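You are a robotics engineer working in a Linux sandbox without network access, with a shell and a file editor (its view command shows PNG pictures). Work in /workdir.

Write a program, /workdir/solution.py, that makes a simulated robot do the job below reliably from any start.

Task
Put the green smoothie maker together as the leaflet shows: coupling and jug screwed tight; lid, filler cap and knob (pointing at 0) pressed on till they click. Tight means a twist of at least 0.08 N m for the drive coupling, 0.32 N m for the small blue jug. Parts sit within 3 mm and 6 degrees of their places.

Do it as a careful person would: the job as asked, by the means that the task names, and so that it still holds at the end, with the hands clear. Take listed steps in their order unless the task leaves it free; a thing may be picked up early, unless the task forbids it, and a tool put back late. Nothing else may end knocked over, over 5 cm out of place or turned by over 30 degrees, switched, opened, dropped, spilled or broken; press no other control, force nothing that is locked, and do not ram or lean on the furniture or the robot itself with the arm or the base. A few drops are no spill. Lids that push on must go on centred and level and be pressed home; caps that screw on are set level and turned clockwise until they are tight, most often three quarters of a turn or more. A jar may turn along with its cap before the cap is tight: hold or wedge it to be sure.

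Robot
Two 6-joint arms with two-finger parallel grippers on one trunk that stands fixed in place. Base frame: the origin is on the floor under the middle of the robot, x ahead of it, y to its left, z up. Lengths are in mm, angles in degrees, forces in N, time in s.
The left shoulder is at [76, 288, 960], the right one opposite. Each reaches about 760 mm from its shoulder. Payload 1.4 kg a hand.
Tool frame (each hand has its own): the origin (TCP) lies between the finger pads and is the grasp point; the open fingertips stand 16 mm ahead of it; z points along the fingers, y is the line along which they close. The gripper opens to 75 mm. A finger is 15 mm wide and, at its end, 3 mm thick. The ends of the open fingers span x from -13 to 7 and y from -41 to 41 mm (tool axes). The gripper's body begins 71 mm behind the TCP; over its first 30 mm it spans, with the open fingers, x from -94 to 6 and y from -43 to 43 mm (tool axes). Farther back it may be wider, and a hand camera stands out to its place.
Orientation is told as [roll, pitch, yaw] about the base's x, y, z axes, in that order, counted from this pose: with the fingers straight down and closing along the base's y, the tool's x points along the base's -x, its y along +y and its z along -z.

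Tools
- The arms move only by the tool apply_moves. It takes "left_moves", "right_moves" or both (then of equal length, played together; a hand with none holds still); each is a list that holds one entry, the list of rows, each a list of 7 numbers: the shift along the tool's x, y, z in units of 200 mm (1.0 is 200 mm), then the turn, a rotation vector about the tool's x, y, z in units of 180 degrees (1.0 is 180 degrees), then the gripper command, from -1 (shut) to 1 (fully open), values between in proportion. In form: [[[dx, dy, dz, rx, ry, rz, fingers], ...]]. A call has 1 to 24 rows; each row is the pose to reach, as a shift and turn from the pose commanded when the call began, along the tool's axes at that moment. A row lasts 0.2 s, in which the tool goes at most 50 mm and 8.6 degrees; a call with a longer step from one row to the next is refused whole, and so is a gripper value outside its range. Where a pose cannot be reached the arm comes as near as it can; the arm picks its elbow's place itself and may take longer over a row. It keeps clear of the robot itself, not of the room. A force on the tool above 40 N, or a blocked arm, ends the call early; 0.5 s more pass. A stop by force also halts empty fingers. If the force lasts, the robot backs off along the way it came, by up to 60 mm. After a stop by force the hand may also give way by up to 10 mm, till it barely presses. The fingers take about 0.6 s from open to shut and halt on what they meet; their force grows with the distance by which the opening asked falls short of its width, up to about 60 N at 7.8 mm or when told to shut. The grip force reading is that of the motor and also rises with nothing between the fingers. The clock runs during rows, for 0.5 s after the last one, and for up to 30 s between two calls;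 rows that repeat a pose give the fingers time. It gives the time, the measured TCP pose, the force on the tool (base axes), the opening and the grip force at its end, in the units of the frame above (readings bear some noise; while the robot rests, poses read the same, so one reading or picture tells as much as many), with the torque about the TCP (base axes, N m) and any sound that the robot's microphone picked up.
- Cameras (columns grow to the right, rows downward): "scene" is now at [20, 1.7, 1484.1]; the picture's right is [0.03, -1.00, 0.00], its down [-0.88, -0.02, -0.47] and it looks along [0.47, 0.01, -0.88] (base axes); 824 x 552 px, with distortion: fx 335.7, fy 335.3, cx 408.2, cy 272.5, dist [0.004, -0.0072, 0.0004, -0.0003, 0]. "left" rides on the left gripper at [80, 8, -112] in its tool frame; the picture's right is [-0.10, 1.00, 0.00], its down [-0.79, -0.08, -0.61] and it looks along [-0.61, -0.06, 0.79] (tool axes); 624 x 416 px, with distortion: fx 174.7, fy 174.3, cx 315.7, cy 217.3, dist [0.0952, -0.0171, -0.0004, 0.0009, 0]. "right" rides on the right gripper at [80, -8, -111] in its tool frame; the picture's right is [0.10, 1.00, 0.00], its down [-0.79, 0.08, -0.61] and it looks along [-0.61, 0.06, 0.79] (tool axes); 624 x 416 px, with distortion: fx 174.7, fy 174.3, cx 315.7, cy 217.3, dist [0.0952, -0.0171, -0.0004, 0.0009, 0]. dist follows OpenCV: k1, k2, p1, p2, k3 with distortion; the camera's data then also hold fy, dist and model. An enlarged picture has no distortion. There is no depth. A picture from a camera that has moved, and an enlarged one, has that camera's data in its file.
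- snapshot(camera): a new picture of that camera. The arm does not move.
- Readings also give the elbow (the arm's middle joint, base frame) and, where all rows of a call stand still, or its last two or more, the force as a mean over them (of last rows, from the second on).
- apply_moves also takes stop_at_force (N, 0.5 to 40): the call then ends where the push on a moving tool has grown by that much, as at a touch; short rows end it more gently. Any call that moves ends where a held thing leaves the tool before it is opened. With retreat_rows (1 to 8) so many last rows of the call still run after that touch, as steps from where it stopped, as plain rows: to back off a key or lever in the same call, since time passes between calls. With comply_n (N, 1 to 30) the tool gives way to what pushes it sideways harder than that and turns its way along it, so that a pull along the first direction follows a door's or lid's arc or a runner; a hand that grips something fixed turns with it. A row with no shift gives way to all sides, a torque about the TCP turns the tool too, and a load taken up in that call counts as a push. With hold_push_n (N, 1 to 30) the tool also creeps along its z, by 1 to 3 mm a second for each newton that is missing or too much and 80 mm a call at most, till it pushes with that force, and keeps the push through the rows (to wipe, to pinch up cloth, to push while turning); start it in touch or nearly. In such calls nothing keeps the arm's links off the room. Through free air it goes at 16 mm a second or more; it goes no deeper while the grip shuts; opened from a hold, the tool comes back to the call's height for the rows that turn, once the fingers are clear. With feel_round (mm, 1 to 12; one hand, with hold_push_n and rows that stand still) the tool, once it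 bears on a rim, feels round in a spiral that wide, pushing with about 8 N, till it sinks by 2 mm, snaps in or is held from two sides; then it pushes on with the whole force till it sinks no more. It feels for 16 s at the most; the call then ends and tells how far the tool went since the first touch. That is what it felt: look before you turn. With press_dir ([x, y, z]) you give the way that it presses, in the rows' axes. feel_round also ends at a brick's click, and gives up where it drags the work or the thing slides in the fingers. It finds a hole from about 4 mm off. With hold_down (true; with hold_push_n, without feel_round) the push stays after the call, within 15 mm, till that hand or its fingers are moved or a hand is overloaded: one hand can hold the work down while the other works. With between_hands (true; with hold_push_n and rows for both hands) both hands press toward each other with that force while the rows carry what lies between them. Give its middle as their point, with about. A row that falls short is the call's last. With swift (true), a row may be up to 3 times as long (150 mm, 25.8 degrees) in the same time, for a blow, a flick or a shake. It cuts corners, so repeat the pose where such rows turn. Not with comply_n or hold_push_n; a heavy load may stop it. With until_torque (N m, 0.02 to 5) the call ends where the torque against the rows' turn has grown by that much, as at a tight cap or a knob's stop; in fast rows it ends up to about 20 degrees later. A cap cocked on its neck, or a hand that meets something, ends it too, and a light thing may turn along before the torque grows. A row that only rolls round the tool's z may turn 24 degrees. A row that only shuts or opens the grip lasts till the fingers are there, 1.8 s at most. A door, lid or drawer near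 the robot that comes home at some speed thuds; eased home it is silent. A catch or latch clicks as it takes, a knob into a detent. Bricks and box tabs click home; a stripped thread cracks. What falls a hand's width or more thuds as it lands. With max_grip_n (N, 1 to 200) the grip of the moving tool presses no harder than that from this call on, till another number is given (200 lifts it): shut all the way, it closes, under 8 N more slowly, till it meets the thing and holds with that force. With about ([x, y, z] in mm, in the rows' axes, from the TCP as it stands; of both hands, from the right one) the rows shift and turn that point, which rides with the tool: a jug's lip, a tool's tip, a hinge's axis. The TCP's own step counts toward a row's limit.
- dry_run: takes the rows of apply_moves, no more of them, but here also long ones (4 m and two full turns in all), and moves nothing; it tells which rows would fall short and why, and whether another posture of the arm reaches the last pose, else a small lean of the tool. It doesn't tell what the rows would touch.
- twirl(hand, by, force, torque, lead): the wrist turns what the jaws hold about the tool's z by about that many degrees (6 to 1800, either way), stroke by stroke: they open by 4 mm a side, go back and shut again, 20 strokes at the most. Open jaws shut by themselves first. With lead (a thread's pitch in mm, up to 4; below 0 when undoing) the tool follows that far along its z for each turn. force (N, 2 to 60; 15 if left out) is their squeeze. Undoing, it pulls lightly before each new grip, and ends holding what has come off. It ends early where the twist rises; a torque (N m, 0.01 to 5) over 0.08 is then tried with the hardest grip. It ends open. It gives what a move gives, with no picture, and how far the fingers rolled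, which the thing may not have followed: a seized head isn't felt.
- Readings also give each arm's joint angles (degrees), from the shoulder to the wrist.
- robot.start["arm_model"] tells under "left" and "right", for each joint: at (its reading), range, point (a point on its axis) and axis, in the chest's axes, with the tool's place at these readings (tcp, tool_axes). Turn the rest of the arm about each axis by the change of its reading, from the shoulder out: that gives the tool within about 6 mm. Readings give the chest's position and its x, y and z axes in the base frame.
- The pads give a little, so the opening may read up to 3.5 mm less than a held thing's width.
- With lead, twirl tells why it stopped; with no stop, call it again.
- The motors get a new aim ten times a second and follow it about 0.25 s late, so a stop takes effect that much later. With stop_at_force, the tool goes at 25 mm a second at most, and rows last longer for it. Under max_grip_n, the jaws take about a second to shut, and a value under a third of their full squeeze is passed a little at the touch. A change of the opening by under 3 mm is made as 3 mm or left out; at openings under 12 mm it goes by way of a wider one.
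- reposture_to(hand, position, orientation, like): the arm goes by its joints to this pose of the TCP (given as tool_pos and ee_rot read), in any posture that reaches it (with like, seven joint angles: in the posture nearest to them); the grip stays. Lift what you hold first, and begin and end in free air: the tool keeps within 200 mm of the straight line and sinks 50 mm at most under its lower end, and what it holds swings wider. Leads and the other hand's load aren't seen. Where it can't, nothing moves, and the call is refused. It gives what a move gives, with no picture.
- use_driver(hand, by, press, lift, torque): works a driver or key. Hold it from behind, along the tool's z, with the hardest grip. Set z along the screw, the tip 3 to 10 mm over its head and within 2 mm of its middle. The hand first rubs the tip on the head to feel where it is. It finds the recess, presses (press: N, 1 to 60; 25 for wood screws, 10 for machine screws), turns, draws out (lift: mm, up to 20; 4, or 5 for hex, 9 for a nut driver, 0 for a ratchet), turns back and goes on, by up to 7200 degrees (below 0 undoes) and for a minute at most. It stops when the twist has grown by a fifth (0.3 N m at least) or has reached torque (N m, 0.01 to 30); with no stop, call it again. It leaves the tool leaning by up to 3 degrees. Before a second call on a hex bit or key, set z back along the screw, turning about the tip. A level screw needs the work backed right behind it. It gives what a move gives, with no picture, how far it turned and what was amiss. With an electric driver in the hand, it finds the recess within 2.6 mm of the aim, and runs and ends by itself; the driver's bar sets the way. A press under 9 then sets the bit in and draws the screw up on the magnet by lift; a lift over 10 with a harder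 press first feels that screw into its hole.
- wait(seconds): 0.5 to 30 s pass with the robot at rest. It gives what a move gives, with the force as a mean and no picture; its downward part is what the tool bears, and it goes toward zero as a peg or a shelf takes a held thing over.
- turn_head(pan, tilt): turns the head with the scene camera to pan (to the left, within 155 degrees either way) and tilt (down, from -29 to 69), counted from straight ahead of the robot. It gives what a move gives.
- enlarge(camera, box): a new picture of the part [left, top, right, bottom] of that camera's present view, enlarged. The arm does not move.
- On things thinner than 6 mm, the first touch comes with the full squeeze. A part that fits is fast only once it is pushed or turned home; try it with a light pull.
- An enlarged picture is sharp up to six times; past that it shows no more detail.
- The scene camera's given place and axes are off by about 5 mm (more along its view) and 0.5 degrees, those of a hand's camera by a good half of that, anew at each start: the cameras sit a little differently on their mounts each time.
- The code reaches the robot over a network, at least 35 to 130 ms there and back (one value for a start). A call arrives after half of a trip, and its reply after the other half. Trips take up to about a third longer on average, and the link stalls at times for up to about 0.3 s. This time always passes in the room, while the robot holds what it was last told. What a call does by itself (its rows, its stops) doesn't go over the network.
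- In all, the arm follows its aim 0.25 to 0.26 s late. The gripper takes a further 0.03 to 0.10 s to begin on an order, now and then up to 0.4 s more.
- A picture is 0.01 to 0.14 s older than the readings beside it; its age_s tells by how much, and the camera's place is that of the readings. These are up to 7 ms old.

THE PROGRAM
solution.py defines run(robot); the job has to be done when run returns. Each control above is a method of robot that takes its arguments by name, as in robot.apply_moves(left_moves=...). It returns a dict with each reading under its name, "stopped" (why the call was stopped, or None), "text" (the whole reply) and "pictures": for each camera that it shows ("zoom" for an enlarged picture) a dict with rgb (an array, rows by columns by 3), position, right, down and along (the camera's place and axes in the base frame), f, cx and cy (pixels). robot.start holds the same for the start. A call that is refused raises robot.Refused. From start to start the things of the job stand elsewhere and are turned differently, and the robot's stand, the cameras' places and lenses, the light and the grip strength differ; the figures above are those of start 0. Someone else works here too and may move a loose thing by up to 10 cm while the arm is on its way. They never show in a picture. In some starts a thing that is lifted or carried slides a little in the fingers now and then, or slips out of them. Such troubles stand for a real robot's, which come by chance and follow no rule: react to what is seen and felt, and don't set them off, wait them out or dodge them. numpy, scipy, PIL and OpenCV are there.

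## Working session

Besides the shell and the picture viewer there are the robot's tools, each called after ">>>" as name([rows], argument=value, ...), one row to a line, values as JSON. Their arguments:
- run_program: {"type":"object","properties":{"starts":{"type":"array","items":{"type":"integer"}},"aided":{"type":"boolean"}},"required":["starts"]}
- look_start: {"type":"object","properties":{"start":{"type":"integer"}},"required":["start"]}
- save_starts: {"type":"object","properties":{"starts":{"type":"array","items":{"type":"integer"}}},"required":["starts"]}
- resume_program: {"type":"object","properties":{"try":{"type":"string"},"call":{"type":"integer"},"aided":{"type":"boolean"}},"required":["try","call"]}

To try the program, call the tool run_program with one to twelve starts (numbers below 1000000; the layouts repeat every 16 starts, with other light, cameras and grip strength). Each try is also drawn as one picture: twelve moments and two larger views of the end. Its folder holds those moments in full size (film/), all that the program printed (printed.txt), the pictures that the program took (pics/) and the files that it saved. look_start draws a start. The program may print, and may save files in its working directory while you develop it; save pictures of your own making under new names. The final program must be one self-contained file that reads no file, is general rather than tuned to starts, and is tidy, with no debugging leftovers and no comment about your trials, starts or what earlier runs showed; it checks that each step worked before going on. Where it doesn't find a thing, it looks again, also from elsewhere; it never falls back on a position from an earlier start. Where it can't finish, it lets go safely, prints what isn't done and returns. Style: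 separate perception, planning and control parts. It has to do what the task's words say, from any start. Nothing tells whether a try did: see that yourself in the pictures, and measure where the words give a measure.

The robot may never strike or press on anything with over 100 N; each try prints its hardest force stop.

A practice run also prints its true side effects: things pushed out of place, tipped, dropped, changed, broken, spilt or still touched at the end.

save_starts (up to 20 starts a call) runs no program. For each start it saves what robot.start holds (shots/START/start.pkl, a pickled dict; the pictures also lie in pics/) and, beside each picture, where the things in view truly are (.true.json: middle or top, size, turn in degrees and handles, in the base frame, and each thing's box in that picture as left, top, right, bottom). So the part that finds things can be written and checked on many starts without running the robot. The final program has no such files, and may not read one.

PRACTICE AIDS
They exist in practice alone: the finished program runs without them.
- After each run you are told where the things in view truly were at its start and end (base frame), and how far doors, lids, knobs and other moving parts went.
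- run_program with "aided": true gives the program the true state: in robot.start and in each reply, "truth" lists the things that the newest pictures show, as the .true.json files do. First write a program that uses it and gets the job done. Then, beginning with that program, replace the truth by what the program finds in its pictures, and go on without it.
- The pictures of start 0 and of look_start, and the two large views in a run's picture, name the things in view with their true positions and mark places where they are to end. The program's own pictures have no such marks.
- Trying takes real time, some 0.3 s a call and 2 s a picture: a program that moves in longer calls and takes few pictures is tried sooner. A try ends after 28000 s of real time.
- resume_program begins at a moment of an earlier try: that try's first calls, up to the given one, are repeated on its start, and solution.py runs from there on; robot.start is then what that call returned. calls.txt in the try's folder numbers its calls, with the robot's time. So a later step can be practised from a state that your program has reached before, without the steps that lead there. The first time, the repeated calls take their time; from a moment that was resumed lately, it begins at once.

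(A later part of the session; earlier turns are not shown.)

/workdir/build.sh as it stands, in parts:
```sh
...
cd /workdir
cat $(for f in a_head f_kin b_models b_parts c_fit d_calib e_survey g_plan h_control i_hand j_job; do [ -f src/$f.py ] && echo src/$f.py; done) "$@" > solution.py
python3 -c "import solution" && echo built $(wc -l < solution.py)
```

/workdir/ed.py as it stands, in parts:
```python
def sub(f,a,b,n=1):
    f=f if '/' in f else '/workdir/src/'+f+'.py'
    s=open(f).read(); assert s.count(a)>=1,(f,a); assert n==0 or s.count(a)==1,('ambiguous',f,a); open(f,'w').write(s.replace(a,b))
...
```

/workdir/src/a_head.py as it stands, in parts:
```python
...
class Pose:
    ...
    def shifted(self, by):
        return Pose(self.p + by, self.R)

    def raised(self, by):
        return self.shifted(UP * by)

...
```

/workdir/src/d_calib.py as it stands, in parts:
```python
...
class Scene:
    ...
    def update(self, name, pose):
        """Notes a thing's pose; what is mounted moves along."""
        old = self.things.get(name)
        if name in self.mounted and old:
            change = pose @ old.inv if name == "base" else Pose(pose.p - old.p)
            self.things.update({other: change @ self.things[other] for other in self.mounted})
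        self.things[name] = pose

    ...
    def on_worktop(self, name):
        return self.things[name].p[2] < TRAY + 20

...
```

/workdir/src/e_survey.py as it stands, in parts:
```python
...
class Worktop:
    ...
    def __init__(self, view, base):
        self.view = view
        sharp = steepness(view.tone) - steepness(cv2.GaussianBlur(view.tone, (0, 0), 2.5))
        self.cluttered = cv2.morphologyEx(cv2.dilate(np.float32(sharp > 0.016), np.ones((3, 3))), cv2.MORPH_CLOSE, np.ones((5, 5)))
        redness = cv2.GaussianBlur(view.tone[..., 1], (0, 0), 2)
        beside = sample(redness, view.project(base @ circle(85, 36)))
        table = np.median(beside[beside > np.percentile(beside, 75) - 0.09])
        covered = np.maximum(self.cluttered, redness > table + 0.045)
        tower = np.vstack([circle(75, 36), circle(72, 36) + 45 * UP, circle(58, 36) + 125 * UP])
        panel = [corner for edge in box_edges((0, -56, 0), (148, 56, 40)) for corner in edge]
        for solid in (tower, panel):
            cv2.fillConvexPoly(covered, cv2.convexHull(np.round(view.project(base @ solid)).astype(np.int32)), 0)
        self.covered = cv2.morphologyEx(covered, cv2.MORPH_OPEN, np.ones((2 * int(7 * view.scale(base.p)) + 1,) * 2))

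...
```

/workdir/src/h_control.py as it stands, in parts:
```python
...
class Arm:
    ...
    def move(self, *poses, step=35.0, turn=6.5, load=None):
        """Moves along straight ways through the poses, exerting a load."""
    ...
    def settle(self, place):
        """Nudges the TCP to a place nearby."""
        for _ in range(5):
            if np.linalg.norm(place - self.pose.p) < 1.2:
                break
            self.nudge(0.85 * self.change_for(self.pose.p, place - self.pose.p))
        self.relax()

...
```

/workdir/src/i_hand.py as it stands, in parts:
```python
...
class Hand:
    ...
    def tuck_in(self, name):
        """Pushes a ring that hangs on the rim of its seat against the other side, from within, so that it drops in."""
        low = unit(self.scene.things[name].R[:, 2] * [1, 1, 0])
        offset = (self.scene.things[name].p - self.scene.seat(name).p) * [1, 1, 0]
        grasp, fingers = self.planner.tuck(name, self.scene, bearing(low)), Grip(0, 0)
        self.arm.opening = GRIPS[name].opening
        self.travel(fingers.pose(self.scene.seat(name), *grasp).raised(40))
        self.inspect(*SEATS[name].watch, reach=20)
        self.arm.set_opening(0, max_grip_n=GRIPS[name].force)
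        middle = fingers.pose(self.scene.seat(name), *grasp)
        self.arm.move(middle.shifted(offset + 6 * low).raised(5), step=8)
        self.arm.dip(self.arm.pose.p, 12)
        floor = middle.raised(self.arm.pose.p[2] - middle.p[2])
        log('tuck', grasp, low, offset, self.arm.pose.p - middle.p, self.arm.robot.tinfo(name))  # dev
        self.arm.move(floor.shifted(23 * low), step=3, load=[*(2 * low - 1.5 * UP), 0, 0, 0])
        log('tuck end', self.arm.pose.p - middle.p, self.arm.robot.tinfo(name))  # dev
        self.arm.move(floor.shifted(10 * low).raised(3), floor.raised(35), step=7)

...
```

```bash
cd /workdir; cat src/h_control.py src/b_parts.py; cat harness.py dev_run.py; cat t59.py
```

```text
# =============================================================================
# Control
# =============================================================================


def tool_reading(reply, name):
    roll, pitch, yaw = reply[name + "_ee_rot"]
    return Pose(reply[name + "_tool_pos"], rot_z(yaw) @ rot([0, pitch, 0]) @ rot([roll, 0, 0]) @ TOOL_DOWN)


def between(start, end, step, turn):
    """Poses along the straight way from start (left out) to end."""
    distance, angle = start.gap(end)
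    count = max(1, int(np.ceil(max(distance / step, angle / turn) - 1e-6)))
    return [start.toward(end, k / count) for k in range(1, count + 1)]


def pushing(pose, point, force, twist=0.0):
    """The load about the TCP that pushes down through a point and twists clockwise."""
    return np.concatenate([-force * UP, np.cross(point - pose.p, -force * UP) / 1000 - twist * UP])


def zoom_box(picture, local, radii):
    """The 3:2 box of a camera's plain picture that shows spheres given in the camera's frame."""
    height, width = picture["rgb"].shape[:2]
    depth = np.maximum(local[:, 2:], 20.0)
    flat = np.clip(local[:, :2] / depth, -1.8, 1.8)
    square = np.sum(flat ** 2, axis=1, keepdims=True)
    k1, k2 = picture["dist"][:2]
    pixels = flat * (1 + k1 * square + k2 * square ** 2) * picture["f"] + [picture["cx"], picture["cy"]]
    spans = np.reshape(radii, (-1, 1)) * picture["f"] * np.sqrt(1 + square) / depth
    low, high = np.maximum((pixels - spans).min(axis=0), 0), np.minimum((pixels + spans).max(axis=0), [width, height])
    half = np.clip(np.max((high - low) / [3, 2]), height / 12, height / 2 - 1) * np.array([1.5, 1])
    middle = np.clip((low + high) / 2, half, [width, height] - half)
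    return [int(v) for v in (*(middle - half), *(middle + half))]


class Head:
    """Looks at the table with the scene camera."""

    def __init__(self, robot):
        self.robot, self.lens = robot, None

    def glance(self):
        self.robot.turn_head(pan=0, tilt=57)
        self.lens = self.robot.snapshot(camera="scene")["pictures"]["scene"]
        return self.look(WORKTOP[::10, ::10].reshape(-1, 3), 25)

    def look(self, points, radii):
        box = zoom_box(self.lens, camera_pose(self.lens).inv @ np.atleast_2d(points), radii)
        return View(self.robot.enlarge(camera="scene", box=box)["pictures"]["zoom"])


class Arm:
    """Moves one hand to true poses, through soft joints that have friction, and looks with its camera."""

    STIFFNESS = np.array([80.0, 80.0, 80.0, 10.0, 10.0, 10.0])
    SAG = np.array([0.0, 0.0, -0.25, 0.2, 0.0, 0.0])
    FRICTION = np.array([0.38, 0.72, 0.55, 0.3, 0.3, 0.3])
    SWING_PLAY = 0.16

    def __init__(self, robot, name):
        self.robot, self.name = robot, name
        self.side = 1 if name == "left" else -1
        self.linkage = Linkage(self.side)
        self.clicks, self.emptied, self.adrift = 0, False, False
        self.ways, self.load, self.burden = None, np.zeros(6), (np.zeros(3), 0.0)
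        self.command = tool_reading(robot.start, name)
        self.joints = self.linkage.inverse(self.command)
        self.read(robot.start)
        self.opening = self.width
        self.lens = robot.start["pictures"][name]
        self.mount = Pose((80, 8 * self.side, -111.5), self.reading.R.T @ camera_pose(self.lens).R)
        self.skew = (self.reading @ self.mount).p - camera_pose(self.lens).p
        self.calibration = Calibration(self.side, self.mount)

    def read(self, reply):
        self.follow(tool_reading(reply, self.name))
        self.width = reply[self.name + "_grip_width"]
        self.force, self.torque = np.array(reply[self.name + "_wrist_force"]), np.array(reply[self.name + "_torque"])
        self.emptied |= "left the tool" in (reply.get("stopped") or "")
        self.clicks += any(word in line for line in reply["text"].lower().splitlines() if "heard" in line
                           for word in ("snap", "click"))

    def follow(self, reading):
        """Notes the joints for a reading of the tool. The swing has play: it stays put until its motor has crossed the gap."""
        joints = self.linkage.inverse(reading)
        motor = joints[SWING]
        lead = self.linkage.inverse(self.command)[SWING] - motor
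        swing = self.joints[SWING] if abs(lead) < 0.2 else motor - lead
        joints[SWING] = np.clip(swing, motor - self.SWING_PLAY, motor + self.SWING_PLAY)
        self.reading, self.joints = reading, joints

    @property
    def pose(self):
        return self.calibration.tool(self.joints)

    def glance(self):
        return View(self.robot.snapshot(camera=self.name)["pictures"][self.name], self.calibration.camera(self.joints))

    def look(self, points, radii):
        """An enlarged picture of what lies within the radii of the points, taken at rest."""
        for _ in range(3):
            local = self.calibration.camera(self.joints).inv @ np.atleast_2d(points)
            picture = self.robot.enlarge(camera=self.name, box=zoom_box(self.lens, local, radii))["pictures"]["zoom"]
            before = self.reading
            self.follow(camera_pose(picture).shifted(self.skew) @ self.mount.inv)
            if before.gap(self.reading)[0] < 1.2:
                break
            self.send([self.command])
        view = View(picture, self.calibration.camera(self.joints))
        view.joints = self.joints
        return view

    def send(self, commands, **options):
        """Runs commanded poses as rows. Where the arm falls short of one, it goes on from where it has got to."""
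        rows = []
        for command in commands:
            rows += between(rows[-1] if rows else self.command, command, 49.0, 8.4)
        steps = [self.command.inv @ row for row in rows[:24]]
        grip = float(np.clip(self.opening / 37.5 - 1, -1, 1))
        moves = [[[*map(float, step.p / 200), *map(float, rot_vector(step.R) / 180), grip] for step in steps]]
        reply = self.robot.apply_moves(**{self.name + "_moves": moves}, **options)
        self.command = rows[len(steps) - 1]
        self.adrift = (self.adrift or "out of reach" in reply["text"]) and not reply.get("stopped")
        if reply.get("stopped") or self.adrift:
            self.command, self.load, self.ways = tool_reading(reply, self.name), np.zeros(6), None
        self.read(reply)
        if reply.get("stopped"):
            raise (Trouble if self.emptied else Blocked)(reply["stopped"].split(";")[0])
        if self.adrift:
            self.anchor(reply)
        if rows[24:]:
            self.send(rows[24:], **options)

    def anchor(self, reply):
        """Makes the pose that was read the commanded one, which is not known exactly after a shortfall."""
        try:
            self.read(self.robot.reposture_to(hand=self.name, position=reply[self.name + "_tool_pos"],
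                                              orientation=reply[self.name + "_ee_rot"], like=reply[self.name + "_joint angles"]))
            self.adrift = False
        except self.robot.Refused:
            self.adrift = True

    def rest(self):
        self.send([self.command] * 3)

    def strain(self, joints, load):
        """How far the joints' aims must lead for the hand to exert a force (N) and a torque about the TCP (N m)."""
        jacobian = self.linkage.jacobian(joints, self.linkage.forward(joints).p)
        return np.degrees(jacobian.T @ (load * [1e-3, 1e-3, 1e-3, 1, 1, 1]) / self.STIFFNESS)

    def bear_weight(self, point=(0, 0, 0), weight=0.0):
        self.burden = (point, weight)

    def carrying(self, pose):
        """The load that bears the burden: a weight at a point in the hand."""
        return pushing(pose, pose @ self.burden[0], -self.burden[1])

    def aims(self, poses, load):
        """Commands that lead each joint by its friction and its share of the load, to pass through the poses."""
        joints, offsets, band = self.joints, self.calibration.offsets, self.FRICTION
        lead = self.linkage.inverse(self.command) - joints - self.SAG - self.strain(joints, self.load)
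        lead = np.clip(lead, -band, band)
        commands = []
        for count, pose in enumerate(poses, 1):
            target = self.calibration.linkage.inverse(pose, JOINT_LOW[ELBOW] - 3 + offsets[ELBOW]) - offsets
            way, travel = np.sign(target - joints), np.abs(target - joints)
            lead += np.minimum(travel / (0.2 * band), 1) ** 2 * way * np.maximum(band - way * lead, 0)
            share = self.load + (load - self.load) * min(1, count / min(len(poses), 6))
            commands.append(self.linkage.forward(target + lead + self.SAG + self.strain(target, share)))
            joints = target
        return commands

    def move(self, *poses, step=35.0, turn=6.5, load=None):
        """Moves along straight ways through the poses, exerting a load."""
        load = (np.zeros(6) if load is None else np.array(load, float)) + self.carrying(poses[-1])
        path = [self.pose]
        for pose in poses:
            path += between(path[-1], pose, step, turn)
        path += path[-1:] * (int(np.linalg.norm(load - self.load) / 4) + 2 - len(path))
        commands = self.aims(path[1:], load)
        self.load, self.ways = load, None
        self.send(commands)

    def relax(self):
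        """Takes the joints' aims back to where they bear the burden and nothing else."""
        self.load, self.ways = self.carrying(self.pose), None
        self.send([self.linkage.forward(self.joints + self.SAG + self.strain(self.joints, self.load))])

    def rates(self, point):
        """How a point in the hand shifts (x, y, z) and turns about the upright for a degree of each joint."""
        jacobian = self.calibration.linkage.jacobian(self.joints + self.calibration.offsets, point)
        return np.vstack([np.radians(jacobian[:3]), jacobian[5]])

    def change_for(self, point, step):
        """The turns of shoulder and wrist that shift a point in the hand by a small step (x, y, z and maybe a turn)."""
        change, moving = np.zeros(6), [SHOULDER, PITCH, YAW, ROLL][:len(step)]
        change[moving] = np.linalg.solve(self.rates(point)[:len(step), moving], step)
        return change

    def nudge(self, change, rows=1):
        """Turns some joints by small angles while the others stay put in their friction."""
        if self.ways is None:
            aim = self.joints + self.SAG + self.strain(self.joints, self.load)
        else:
            aim = self.linkage.inverse(self.command) - self.ways * self.FRICTION
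        self.ways = np.sign(change) * (np.abs(change) > 0.02)
        self.send([self.linkage.forward(aim + self.ways * self.FRICTION + change * row / rows) for row in range(1, rows + 1)])

    def settle(self, place):
        """Nudges the TCP to a place nearby."""
        for _ in range(5):
            if np.linalg.norm(place - self.pose.p) < 1.2:
                break
            self.nudge(0.85 * self.change_for(self.pose.p, place - self.pose.p))
        self.relax()

    def dip(self, point, depth):
        """Lowers a point in the hand by the shoulder alone, by that depth or until it rests on something."""
        local, rate, asked = self.pose.inv @ point, -self.rates(point)[2, SHOULDER], 0.0
        while True:
            gone = point[2] - (self.pose @ local)[2]
            if gone > depth - 0.7 or asked - gone > 0.8 * rate:
                break
            step = np.clip(depth - gone, 2.0, 6.0 if asked - gone < 0.3 * rate else 2.0)
            self.nudge(np.eye(6)[SHOULDER] * step / rate, int(step / 2))
            asked += step
        self.ways = None

    def set_opening(self, opening, **options):
        self.opening, self.emptied = opening, False
        self.send([self.command], **options)


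TABLE, TRAY = 740.0, 744.0
PLATE_FRONT, PLATE_TOP = 176.0, 858.0
COLLAR_FLOOR, COLLAR_TOP, COLLAR_IN, COLLAR_OUT, SLOT = 92.75, 104.0, 36.0, 45.0, 7.75
SHAFT = np.array([94.0, 0.0, 34.5])
FOOT_FLOOR = 19.4
DIGITS = (
    [[(0, 5.1), (-1.7, 4.6), (-2.8, 3.3), (-3.35, 1.2), (-3.35, -1.2), (-2.8, -3.3), (-1.7, -4.6), (0, -5.1), (1.7, -4.6),
      (2.8, -3.3), (3.35, -1.2), (3.35, 1.2), (2.8, 3.3), (1.7, 4.6)],
     [(0, 3.6), (-1.1, 3), (-1.5, 1.2), (-1.5, -1.2), (-1.1, -3), (0, -3.6), (1.1, -3), (1.5, -1.2), (1.5, 1.2), (1.1, 3)]],
    [[(1, 5.05), (-0.8, 5.05), (-3.3, 3.4), (-3.3, 1.9), (-0.85, 3.4), (-0.85, -3.55), (-3.35, -3.55), (-3.35, -5.05),
      (3.35, -5.05), (3.35, -3.55), (1, -3.55)]],
    [[(2, 4.7), (0, 5.1), (-2.2, 4.4), (-3.3, 2.4), (-1.5, 2.2), (-0.9, 3.3), (0.3, 3.6), (1.3, 3.1), (1.5, 2), (0.8, 0.8),
      (-2.9, -2.9), (-3.45, -3.8), (-3.45, -5.05), (3.45, -5.05), (3.45, -3.55), (-1.3, -3.55), (2.3, -0.1), (3.2, 1.4), (3.2, 3.2)]],
    [[(0, 5.05), (-2.3, 4.3), (-3.3, 2.5), (-1.5, 2.3), (-0.6, 3.5), (1, 3.3), (1.4, 1.8), (0.5, 0.9), (-1, 0.8), (-1, -0.7),
      (1.1, -1), (1.7, -2.2), (1, -3.3), (-0.8, -3.3), (-1.7, -2.1), (-3.5, -2.3), (-2.3, -4.4), (0, -5.05), (2.3, -4.5),
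      (3.5, -2.9), (3.3, -1.2), (1.6, 0.1), (3, 1.2), (3.3, 3), (2.2, 4.5)]])


def base_shape():
    """The motor base: x points from the collar to the panel, the slots and the "0" lie along y."""
    lines = []
    for end in (-1, 1):
        for side in (-SLOT, SLOT):
            a, b = (np.array([side, end * np.sqrt(r * r - SLOT * SLOT), COLLAR_TOP]) for r in (COLLAR_IN, COLLAR_OUT))
            down = (COLLAR_FLOOR - COLLAR_TOP) * UP
            lines += [(a, b), (a, a + down), (b, b + down)]
    for number, outlines in enumerate(DIGITS):
        middle = SHAFT + [-0.5, -0.25, 0] + 26.2 * heading(45 * number - 90)
        for outline in outlines:
            points = [middle + [-v, u, 0] for u, v in outline]
            lines += zip(points, points[1:] + points[:1])
    rods = [rod for rod in rounded_edges((50, -44.15, 2.8), (135, 44.15, SHAFT[2]), 6.2) if rod[3][0] >= 0]
    rods += [(SHAFT, SHAFT + 7.5 * UP, 3), (COLLAR_FLOOR * UP, (COLLAR_FLOOR + 6.3) * UP, 3)]
    profile = [(0, 4), (63, 4), (61, 40), (51, COLLAR_FLOOR - 3), (48, COLLAR_FLOOR), (COLLAR_OUT, COLLAR_FLOOR, 1),
               (COLLAR_OUT, COLLAR_TOP, 1), (COLLAR_IN, COLLAR_TOP, 1), (COLLAR_IN, COLLAR_FLOOR, 1), (0, COLLAR_FLOOR)]
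    return Shape(profile, boxes=[[(40, -42.5, 4.5), (133.4, 42.5, 33)]], rods=rods, lines=lines, spacing=1.8,
                 cuts=[[(-SLOT, -50, COLLAR_FLOOR), (SLOT, 50, COLLAR_TOP + 2)]], outline=(COLLAR_FLOOR - 0.1, 999))


LUGS = [[(33, -6.5, 0.4), (45.25, 6.5, 10.1)], [(-45.25, -6.5, 0.4), (-33, 6.5, 10.1)]]
HANDLE = [((57, 0, 131.5), (78, 0, 129.7), 7), ((91.2, 0, 118), (87.2, 0, 74), 7), ((78, 0, 64.8), (52, 0, 55.3), 7)]
JUG_WALL = Shape([(26, 0), (30, 0), (30, 10), (42.4, 29.5), (55, 127), (55, 144), (54.9, 146), (40.4, 29.5), (26, 9)],
                 rods=HANDLE, clear=True, spacing=3, outline=(-1, 145))
JUG_BEAD = Shape([(54 + 1.3 * np.cos(a), 148.5 + 1.3 * np.sin(a)) for a in np.radians(range(-165, 180, 30))], spacing=2.5)
SHAPES = {
    "base": base_shape(),
    "knob": Shape([(0, 0.2), (15.95, 0.2), *fillet(15.95, 18, 3.25), (0, 18)], lines=stroke([(3, 0, 18.3), (15, 0, 18.3)], 3),
                  spacing=1.2),
    "coupling": Shape([(3.7, 0.3), (14.67, 0.3), (14.67, 9.3, 1), (3.7, 9.3, 1)], spacing=1.2),
    "foot": Shape([(0, 0.4), (34.87, 0.4), (34.87, 31.5, 1), (31.9, 31.5), (30.65, 30.2, 1), (30.65, FOOT_FLOOR, 1), (0, FOOT_FLOOR)],
                  boxes=LUGS, lines=[edge for lug in LUGS for edge in box_edges(*lug)]),
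    "ring": Shape([(23, 0.55), (29.5, 0.55), (29.5, 3.45, 1), (23, 3.45, 1)], spacing=1.5),
    "jug": Stack([(JUG_WALL, Pose()), (JUG_BEAD, Pose())]),
    "lid": Shape([(0, 0), (49.5, 0), (49.5, 10.5), (58, 10.5), (58, 15, 1), (26, 15), (26, 30, 1), (20, 30, 1), (18, 28),
                  (18, 10), (0, 10)], spacing=2.5),
    "cap": Shape([(0, 0), (16.5, 0), (16.5, 7.5), (22, 7.5), *fillet(22, 28, 4.5), (0, 28)], spacing=1.5),
}
MARKED = ("base", "knob", "foot", "jug")


class Seat:
    """Where a part ends on its host, how far above that it first meets the host, and with how much play it goes in.

    While it goes in, the camera watches a thing, in the spheres (x, y, z, radius) given after its name, best from within
    a sector (bearing from the seat, spread). A part with a period fits only at turns that are multiples of it; one with
    a tip goes in leaning by that angle, far side first.
    """

    def __init__(self, host, pose, entry, play, watch, sector=(0, 180), period=0, tip=0):
        self.host, self.pose, self.entry, self.play = host, pose, entry, play
        self.watch, self.sector, self.period, self.tip = watch, sector, period, tip


COLLAR = ("base", (0, 0, 100, 52))
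SEATS = {
    "knob": Seat("base", upright(SHAFT, -90), 8.3, 0.7, ("base", (104, 0, 36, 48)), sector=(68, 100), period=360),
    "coupling": Seat("base", upright((COLLAR_FLOOR - 0.5) * UP), 7.8, 0.7, COLLAR),
    "foot": Seat("base", upright((COLLAR_FLOOR - 0.5) * UP, 90), 11.75, 0.9, COLLAR, period=180),
    "ring": Seat("foot", upright(FOOT_FLOOR * UP), 12.2, 1.1, COLLAR, tip=10),
    "jug": Seat("foot", upright((FOOT_FLOOR + 3.6) * UP), 8.6, 1.0, COLLAR),
    "lid": Seat("jug", upright(139.5 * UP), 10.5, 1.6, ("jug",)),
    "cap": Seat("lid", upright(22.5 * UP), 7.5, 1.4, ("lid",)),
}


# ---- development harness ----
import pickle, time, os, sys, traceback
np.set_printoptions(precision=1, suppress=True, linewidth=200)
KEY = dict(knob='knob', coupling='coupling', ring='ring', foot='foot', base='base', cap='cap', lid='lid', jug='blue')
def true_pose(tr, n):
    t = [t for t in tr if KEY[n] in t['name']]
    if not t: return None
    t = t[0]; p = np.array(t['centre']); p[2] = t['foot_top_z'][0]
    if n == 'base': return upright(p, t['yaw'] - 90) @ Pose([-35.5, 0, 0])
    if n == 'jug': return upright(p, t['yaw'] + 180) @ Pose([-21.5, 0, 0])
    if n == 'knob': return upright(p, t['yaw'] + 180)
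    return upright(p, t['yaw'])
LOG = [None]
def log(*a):
    if LOG[0] is None: LOG[0] = open('log.txt', 'w')
    print(*a, file=LOG[0], flush=True)
def fp(P):
    return 'None' if P is None else '%s yaw %.1f tilt %.1f' % (P.p, P.yaw, P.tilt)
SKIP = ('time', 'left_', 'right_', 'chest', 'head', 'left j', 'right j', 'truth', 'stops so far')
class Logged:
    def __init__(s, robot, n=0):
        s.r = robot; s.start = robot.start; s.Refused = robot.Refused; s.n = n; s.truth = {}; s.note(robot.start); s.t = robot.start['time']
    def note(s, r):
        for t in r.get('truth') or []:
            s.truth[t['name']] = t
    def true(s, n): return true_pose(list(s.truth.values()), n)
    def tinfo(s, n):
        t = [t for t in s.truth.values() if KEY[n] in t['name']]
        return '%s %s tilt %s' % (n, fp(s.true(n))[:-9], t[0]['tilt']) if t else n + ' ?'
    def __getattr__(s, name):
        f = getattr(s.r, name)
        def call(**kw):
            s.n += 1
            r = f(**kw); s.note(r); s.t = r.get('time', s.t)
            if name in ('enlarge', 'snapshot', 'dry_run'): return r
            hands = [h for h in ('left', 'right') if h + '_moves' in kw or kw.get('hand') == h]
            o = {k: (np.round(v, 2).tolist() if isinstance(v, list) else v) for k, v in kw.items() if not k.endswith('_moves')}
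            extra = [l for l in r['text'].split('\n') if l.strip() and not l.startswith(SKIP)]
            log('  #%d t%.1f %s %s' % (s.n, s.t, name[:5], o or ''), *['%s rows %d p%s F%s T%s w%.1f/%.0f' % (h[0], len(kw.get(h + '_moves', [[]])[0]), np.array(r[h + '_tool_pos']), np.array(r[h + '_wrist_force']), r[h + '_torque'], r[h + '_grip_width'], r[h + '_gripper_force']) for h in hands], ' | '.join(extra)[:260])
            return r
        return call
NPIC = [0]
def show(view, items, tag, others=(), flip=True):
    im = ((view.rgb[..., ::-1] / 255.) ** .7 * 255).astype(np.uint8).copy()
    for sh, pose in items:
        p, t = visible_edges(view, sh, pose, others)
        for u in view.project(pose @ p):
            if abs(u).max() < 5000: cv2.circle(im, tuple(np.round(u * 16).astype(int)), 12, (255, 0, 255), -1, cv2.LINE_AA, 4)
    if flip: im = cv2.rotate(im, cv2.ROTATE_180)
    NPIC[0] += 1; cv2.putText(im, '%d %s' % (NPIC[0], tag), (4, 16), 0, .55, (0, 255, 255), 1)
    os.makedirs('dbg', exist_ok=True)
    nm = lambda sh: next((k for k in SHAPES if SHAPES[k] is sh), getattr(sh, 'half', 0) * 2)
    pickle.dump(dict(f=view.f, c=view.centre, png=cv2.imencode('.png', view.rgb)[1], cam=(view.pose.p, view.pose.R), items=[(nm(a), b.p, b.R) for a, b in items], others=[(nm(a), b.p, b.R) for a, b in others]), open('dbg/%03d_%s.pkl' % (NPIC[0], tag.split()[0]), 'wb'))
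    cv2.imwrite('dbg/%03d_%s.jpg' % (NPIC[0], tag.split()[0]), im)

def report(H, seat, tag):
    name = H.part; P = H.part_pose; p = Pose(P.p - seat.p, P.R @ seat.R.T); sp = SEATS[name]; rb = H.arm.robot
    t, h = rb.true(name), rb.true(sp.host)
    log(tag, name, 'est', fp(p), '| true', None if t is None or h is None else t.p - (h @ sp.pose).p, rb.tinfo(name)[-18:])

def run(robot):
    Job(Logged(robot)).run()
from solution import *
import glob,json,re,sys
def load(f):
    j=json.load(open(f[:-3]+'json')); j['rgb']=cv2.imread(f)[...,::-1]; return j
def scene_at(d,which):
    S=Scene(); L=open(d+'/log.txt').read().split('\n'); idx=[i for i,l in enumerate(L) if 'turn_' in l]
    for i in idx[:which+1]:
        for l in L[i+1:]:
            if l.startswith('lanes'): continue
            if not l.startswith('find'): break
            nm=l.split()[1]; p=np.array([float(x) for x in re.findall(r'\[(.*?)\]',l)[1].split()]); q=float(l.split(' q ')[1].split()[0]); yaw=float(l.split('yaw')[1].split()[0])
            if q>0.7 or q>.45 and nm=='jug':
                S.discover(nm,upright(p,yaw),[])
                if nm=='base': pb=p
    num=lambda f:int(os.path.basename(f).split('_')[0])
    fs=sorted([f for f in glob.glob(d+'/pics/*_scene.png') if num(f)],key=num); k=num(fs[which])
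    f=min([f for f in glob.glob(d+'/pics/*_zoom.png') if num(f)>k],key=num); v=View(load(f))
    v.pose=v.pose.shifted(S.things['base'].p-pb)
    S.worktop=Worktop(v,S.things['base']); return S,v
if __name__=='__main__':
    ims=[]
    for w in (2,4):
        S,v=scene_at('runs/031_start147',w)
        for n in ('knob','coupling','foot','ring'): S.mount(n)
        sp=free_spots('jug',S); print(SHAPES['jug'].radius,sp[:,:2].tolist())
        im=v.rgb[...,::-1].copy(); im[S.worktop.cluttered>0]=(im[S.worktop.cluttered>0]*.5+[120,0,120]).astype(np.uint8)
        for u in v.project(np.array(S.places)).astype(int): cv2.circle(im,tuple(u),2,(0,255,255),-1)
        if len(sp):
            for u in v.project(sp).astype(int): cv2.circle(im,tuple(u),1,(0,255,0),-1)
        ims.append(cv2.resize(im[150:520,150:700],None,fx=1.4,fy=1.4))
    cv2.imwrite('/tmp/m.png',np.hstack(ims))
```

```bash
cd /workdir; cat src/d_calib.py; cat ed.py
```

```text
def settle_fit(view, shape, pose, others, slack, sweep):
    """Refines a rough pose, trying the yaws within sweep on the way."""
    rough = refine(view, shape, pose, others, slack=slack, start=1.5 + shape.radius / 25).pose
    if sweep:
        turns = np.arange(-sweep, sweep + 1, 1.5 if sweep < 20 else 3)
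        rough = pointer_yaw(view, rough) if shape is SHAPES["knob"] else best_yaw(view, shape, rough, turns, others)
        pose = pose @ upright((0, 0, 0), wrap(rough.yaw - pose.yaw))
    return refine(view, shape, rough, others, prior=pose, slack=slack, start=1.2)


def locate(view, shape, guesses, reach, others=(), slack=(20, 20, 2, 1, 1, 15), level=True, sweep=0, enough=0.85):
    """The best fit that a search round the guessed poses leads to."""
    best = Fit(guesses[0], 0.0, 0, np.zeros((6, 6)))
    for _, pose in search(view, shape, guesses, reach, others, level)[:4]:
        best = max(best, settle_fit(view, shape, pose, others, slack, sweep), key=lambda fit: fit.quality)
        if best.quality > enough:
            break
    return best


def variants(view, pose, middle, depth, tilt, yaw=0):
    """The pose, nearer and farther along the line of sight, tipped to and from the camera, and turned."""
    point = pose @ middle
    ahead = unit(point - view.pose.p)
    return [pose.turned(a * unit(np.cross(ahead, UP)) + b * UP, point).shifted(d * ahead)
            for d in np.linspace(-depth, depth, 1 + 2 * int(np.ceil(depth / 10))) for a in sorted({-tilt, 0, tilt}) for b in sorted({-yaw, 0, yaw})]


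def leanings(pose, middle, tilt):
    """The pose, tipped to all sides."""
    return [pose.turned(tilt * heading(a), pose @ middle) for a in range(0, 360, 45)]


# =============================================================================
# Perception: where a hand and its camera truly are
# =============================================================================


class Calibration:
    """An arm's joint offsets and camera mount, from what its camera saw of its fingers and of the base.

    The values are six joint offsets, a turn of the mount and a rise of the whole arm.
    """

    PRIOR = np.array([1.5] * 3 + [3.0] * 3 + [0.3] * 3 + [2.0])
    LANDMARK_PRIOR = np.array([25.0, 25.0, 8.0])
    NOISE = np.array([0.6] * 3 + [0.25] * 3)

    def __init__(self, side, mount):
        self.side, self.mount = side, mount
        self.values = np.zeros(10)
        self.linkage = Linkage(side)
        self.middle = self.linkage.inverse(Pose([420, 260 * side, 850], tool_axes(0, 0)))
        self.sightings = []
        self.landmarks = []

    @property
    def offsets(self):
        return self.values[:6]

    def _linkage(self, values):
        """The true linkage: in the middle of its reach the offsets turn the tool but hardly shift it."""
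        linkage = Linkage(self.side)
        linkage.root += linkage.forward(self.middle).p - linkage.forward(self.middle + values[:6]).p + values[9] * UP
        return linkage

    def _camera(self, joints, linkage, values):
        return linkage.forward(joints + values[:6]) @ Pose(R=rot(values[6:9])) @ self.mount

    def tool(self, joints):
        return self.linkage.forward(joints + self.offsets)

    def camera(self, joints):
        return self._camera(joints, self.linkage, self.values)

    def fit_mount(self, view, opening):
        """Corrects the camera's place on the hand by the fingertips; tells whether they were clear to see."""
        tool = view.pose @ self.mount.inv
        fit = locate(view, finger_outlines(opening), variants(view, tool, (0, 0, 0), 6, 0), 14,
                     slack=(5, 5, 5, 0.3, 0.3, 0.3), level=False)
        if fit.quality > 0.85:
            self.mount = fit.pose.inv @ view.pose
        return fit.quality > 0.85

    def add_landmark(self, expected):
        """Begins a series of sightings of the base, which stands near that pose."""
        self.landmarks.append([upright([*expected.p[:2], TABLE], expected.yaw), np.zeros(3)])

    def landmark(self, index=-1, shift=None):
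        expected, known = self.landmarks[index]
        x, y, yaw = known if shift is None else shift
        return upright(expected.p + [x, y, 0], expected.yaw + yaw)

    def note(self, view, fit):
        """Adds a sighting of the last landmark; the one that then fits worst is dropped if it is far off."""
        spread = np.linalg.inv(fit.information + 1e-4 * np.eye(6)) + np.diag(self.NOISE ** 2)
        self.sightings.append((len(self.landmarks) - 1, view.joints, view.pose.inv @ fit.pose,
                               np.linalg.inv(np.linalg.cholesky(spread))))
        misfits = self._solve()
        if len(misfits) > 2 and misfits.max() > 4.5:
            del self.sightings[misfits.argmax()]
            self._solve()

    def _solve(self):
        def residuals(values):
            shifts, linkage = values[10:].reshape(-1, 3), self._linkage(values)
            parts = [values[:10] / self.PRIOR, (shifts / self.LANDMARK_PRIOR).ravel()]
            for index, joints, seen, whiten in self.sightings:
                pose, place = self._camera(joints, linkage, values) @ seen, self.landmark(index, shifts[index])
                misfit = whiten @ np.concatenate([pose.p - place.p, rot_vector(pose.R @ place.R.T)])
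                parts.append(misfit / (1 + misfit @ misfit / 9) ** 0.25)
            return np.concatenate(parts)

        start = np.concatenate([self.values] + [shift for _, shift in self.landmarks])
        result = least_squares(residuals, start, ftol=1e-4)
        self.values = result.x[:10]
        self.linkage = self._linkage(self.values)
        for landmark, shift in zip(self.landmarks, result.x[10:].reshape(-1, 3)):
            landmark[1] = shift
        misfits = np.linalg.norm(result.fun[len(start):].reshape(-1, 6), axis=1)
        log('cal', self.values, fp(self.landmark()), misfits)  # dev
        return misfits


# =============================================================================
# Perception: keeping track of the things
# =============================================================================


def extent(name):
    """Spheres (x, y, z, radius) that hold what is to be seen of a thing."""
    shape = SHAPES[name]
    special = {"base": [(0, 0, 98, 55), (96, 0, 25, 58)], "foot": [(0, 0, 14, 47)],
               "jug": [(0, 0, 135, 62), (0, 0, 20, 46), (85, 0, 100, 35)]}
    return special.get(name, [(0, 0, shape.height / 2, 1.15 * shape.radius)])


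class Scene:
    """Where the things stand, which of them are mounted on the base and fastened there, and where one sits in a hand."""

    SURE = 0.62

    def __init__(self):
        self.things = {"table": Pose(), "robot": Pose()}
        self.mounted = ["base"]
        self.fastened = set()
        self.held = {}
        self.places, self.sides, self.lanes = [], {}, {}
        self.worktop = None

    def around(self, *leaving_out):
        return {name: pose for name, pose in self.things.items() if name not in leaving_out and name not in self.held}

    def seat(self, name, turn=0.0):
        return self.things[SEATS[name].host] @ SEATS[name].pose @ upright((0, 0, 0), turn)

    def shape(self, name, whole):
        """A thing's shape; the whole base takes in what is mounted on it."""
        if name != "base" or not whole or len(self.mounted) == 1:
            return SHAPES[name]
        return Stack([(SHAPES[other], self.things[name].inv @ self.things[other]) for other in self.mounted])

    def update(self, name, pose):
        """Notes a thing's pose; what is mounted moves along."""
        old = self.things.get(name)
        if name in self.mounted and old:
            change = pose @ old.inv if name == "base" else Pose(pose.p - old.p)
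            self.things.update({other: change @ self.things[other] for other in self.mounted})
        self.things[name] = pose

    def discover(self, name, pose, lanes):
        """Notes a thing that was seen from afar, standing on the worktop."""
        self.lanes[name] = lanes
        log('lanes', name, lanes) if lanes else 0  # dev
        self.update(name, upright([*pose.p[:2], level_of(name)], pose.yaw))
        self.places.append(pose.p)
        self.sides[name] = np.sign(pose.p[1])

    def on_worktop(self, name):
        return self.things[name].p[2] < TRAY + 20

    def lose(self, name):
        """Notes that a loose part is not where it was thought to be."""
        if name not in self.mounted:
            del self.things[name]

    def mount(self, name, turn=0.0):
        self.things[name] = self.seat(name, turn)
        self.mounted.append(name)

    def unmount(self, name, found):
        """Notes that a part is not on its seat but at that pose as seen from there, or at an unknown place."""
        self.mounted.remove(name)
        del self.things[name]
        if found:
            self.things[name] = self.seat(name) @ found

    def dropped(self, name, pose):
        """Notes that a part has left the fingers at that pose: it lies below, on its host or on the worktop."""
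        seat = self.seat(name)
        over_host = np.linalg.norm((pose.p - seat.p)[:2]) < 25 and pose.p[2] > seat.p[2] - 5
        self.things[name] = upright([*pose.p[:2], min(seat.p[2] + 4, pose.p[2]) if over_host else level_of(name)], pose.yaw)

    def screens(self, arm, name):
        """What may hide a thing from a hand's camera."""
        near = [(SHAPES[other], pose) for other, pose in self.around(name).items()
                if other in SHAPES and other != "jug" and np.linalg.norm((pose.p - arm.pose.p)[:2]) < 170]
        held = [(SHAPES[other], arm.pose @ pose) for other, pose in self.held.items() if other != name]
        return [(Fingers(arm.width + 2 * (arm.opening == 0)), arm.pose), *near, *held]

    def expected(self, arm, name):
        return arm.pose @ self.held[name] if name in self.held else self.things[name]

    def sight(self, arm, name, *spheres, reach=8.0, tilt=1.5):
        """Fits a thing in the hand's picture, within reach (mm) and tilt of where it is thought to be."""
        shape, spheres = SHAPES[name], np.array(spheres or extent(name), float)
        view = arm.look(self.expected(arm, name) @ spheres[:, :3], spheres[:, 3] + reach)
        guess, others = self.expected(arm, name), self.screens(arm, name)
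        slack = (4 + reach / 2,) * 3 + (tilt, tilt, 8)
        sweep = {"base": (0, 15), "knob": (15, 15), "foot": (15, 90), "jug": (15, 180)}.get(name, (0, 0))[reach > 22]

        def merit(fit):
            return fit.quality - 0.08 * np.linalg.norm((fit.pose.p - guess.p) * [1, 1, 2]) / max(reach, 10)

        guesses = variants(view, guess, spheres[0, :3], min(reach, 20), 4 * (tilt > 2) * max(1, tilt / 5), 8 * (sweep > 0))
        if tilt > 2 and name in ("jug", "ring"):
            guesses += leanings(guess, spheres[0, :3], 4 if name == "jug" else 12)
        fit = settle_fit(view, shape, guess, others, slack, sweep)
        for tries, span, level in (([guess], reach, name not in self.held and tilt < 5), (guesses, reach + 8, False)):
            if merit(fit) < (0.83 if reach > 8 or tries is not guesses else 0.7):
                fit = max(fit, locate(view, shape, tries, span, others, slack, level, sweep), key=merit)
        show(view, [(shape, fit.pose)], '%s %.2f' % (name, fit.quality), others)  # dev
        log('held' if name in self.held else 'look', name, fp(fit.pose), 'q %.2f' % fit.quality, fit.count, 'moved', fit.pose.p - guess.p, 'true', arm.robot.tinfo(name))  # dev
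        return view, fit

    def credible(self, arm, name, fit, reach):
        """Whether a fit is good, within reach of where the thing was and, if that stands, at its level."""
        expected = self.expected(arm, name)
        level = level_of(name) if name not in self.held and self.on_worktop(name) else expected.p[2]
        return fit.quality >= self.SURE and fit.pose.gap(expected)[0] < reach and abs(fit.pose.p[2] - level) < 14

    def inspect(self, arm, name, *spheres, reach=8.0, tilt=1.5):
        """Finds a thing anew, standing or in the hand, and gives its pose; a doubtful sighting is taken again."""
        _, fit = self.sight(arm, name, *spheres, reach=reach, tilt=tilt)
        if not self.credible(arm, name, fit, reach):
            arm.rest()
            _, fit = self.sight(arm, name, *spheres, reach=reach + 6, tilt=2 * tilt)
        if not self.credible(arm, name, fit, 2 * reach + 12):
            raise Trouble(f"the {name} is not where it was")
        if name in self.held:
            self.held[name] = arm.pose.inv @ fit.pose
        else:
            self.update(name, fit.pose)
        return fit.pose
def sub(f,a,b,n=1):
    f=f if '/' in f else '/workdir/src/'+f+'.py'
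    s=open(f).read(); assert s.count(a)>=1,(f,a); assert n==0 or s.count(a)==1,('ambiguous',f,a); open(f,'w').write(s.replace(a,b))
def cut(f,a,b,new):
    "replace from the line starting with a up to (not including) b"
    f='/workdir/src/'+f+'.py'; s=open(f).read(); i=s.index(a); j=s.index(b,i+len(a)) if b else len(s); open(f,'w').write(s[:i]+new+s[j:])
```

```bash
cd /workdir; cat src/a_head.py | head -30; python3 - <<'E'
from ed import *
sub('d_calib','''        """Notes a thing's pose; what is mounted moves along."""''','''        """Notes a thing's pose; what is mounted or lies on the base moves along."""''')
sub('d_calib','''            self.things.update({other: change @ self.things[other] for other in self.mounted})''','''            self.things.update({other: change @ self.things[other] for other in self.things
                                if other in self.mounted or not self.on_worktop(other)})''')
sub('i_hand','''        self.arm.move(middle.shifted(offset + 6 * low).raised(5), step=8)
''','''        within = middle.shifted(offset + 6 * low).raised(5)
        self.arm.move(within, step=8)
        self.arm.settle(within.p)
''')
sub('e_survey','''        self.cluttered = cv2.morphologyEx(cv2.dilate(np.float32(sharp > 0.016), np.ones((3, 3))), cv2.MORPH_CLOSE, np.ones((5, 5)))
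''','''        _, labels, stats, _ = cv2.connectedComponentsWithStats(np.uint8(sharp > 0.016))
        edges = np.float32((labels > 0) & (stats[labels, cv2.CC_STAT_AREA] > 4))
        self.cluttered = cv2.morphologyEx(cv2.dilate(edges, np.ones((3, 3))), cv2.MORPH_CLOSE, np.ones((5, 5)))
''')
E
./build.sh harness.py dev_run.py; python3 t59.py
```

```text
"""Puts the smoothie maker together in the leaflet's order.

Lengths are in mm and angles in degrees. The file has these parts: geometry,
part models, perception, planning, control and the job's steps.
"""
from contextlib import suppress

import cv2
import numpy as np
from scipy.ndimage import gaussian_filter1d, maximum_filter1d, minimum_filter1d
from scipy.optimize import least_squares
from scipy.spatial.transform import Rotation


class Trouble(Exception):
    """A step did not go as planned."""


class Blocked(Trouble):
    """The arm was stopped by what it met."""


# =============================================================================
# Geometry
# =============================================================================

UP = np.array([0.0, 0.0, 1.0])
TOOL_DOWN = np.diag([-1.0, 1.0, -1.0])


built 2278
55.25570357417579 [[296.0, 102.0], [296.0, 210.0], [296.0, 222.0], [296.0, 234.0], [296.0, 246.0], [308.0, 222.0], [308.0, 234.0], [308.0, 246.0], [320.0, 234.0]]
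55.25570357417579 [[296.0, 102.0], [296.0, 210.0], [296.0, 222.0], [296.0, 234.0], [296.0, 246.0], [296.0, 258.0], [308.0, 222.0], [308.0, 234.0], [308.0, 246.0], [320.0, 234.0]]
```

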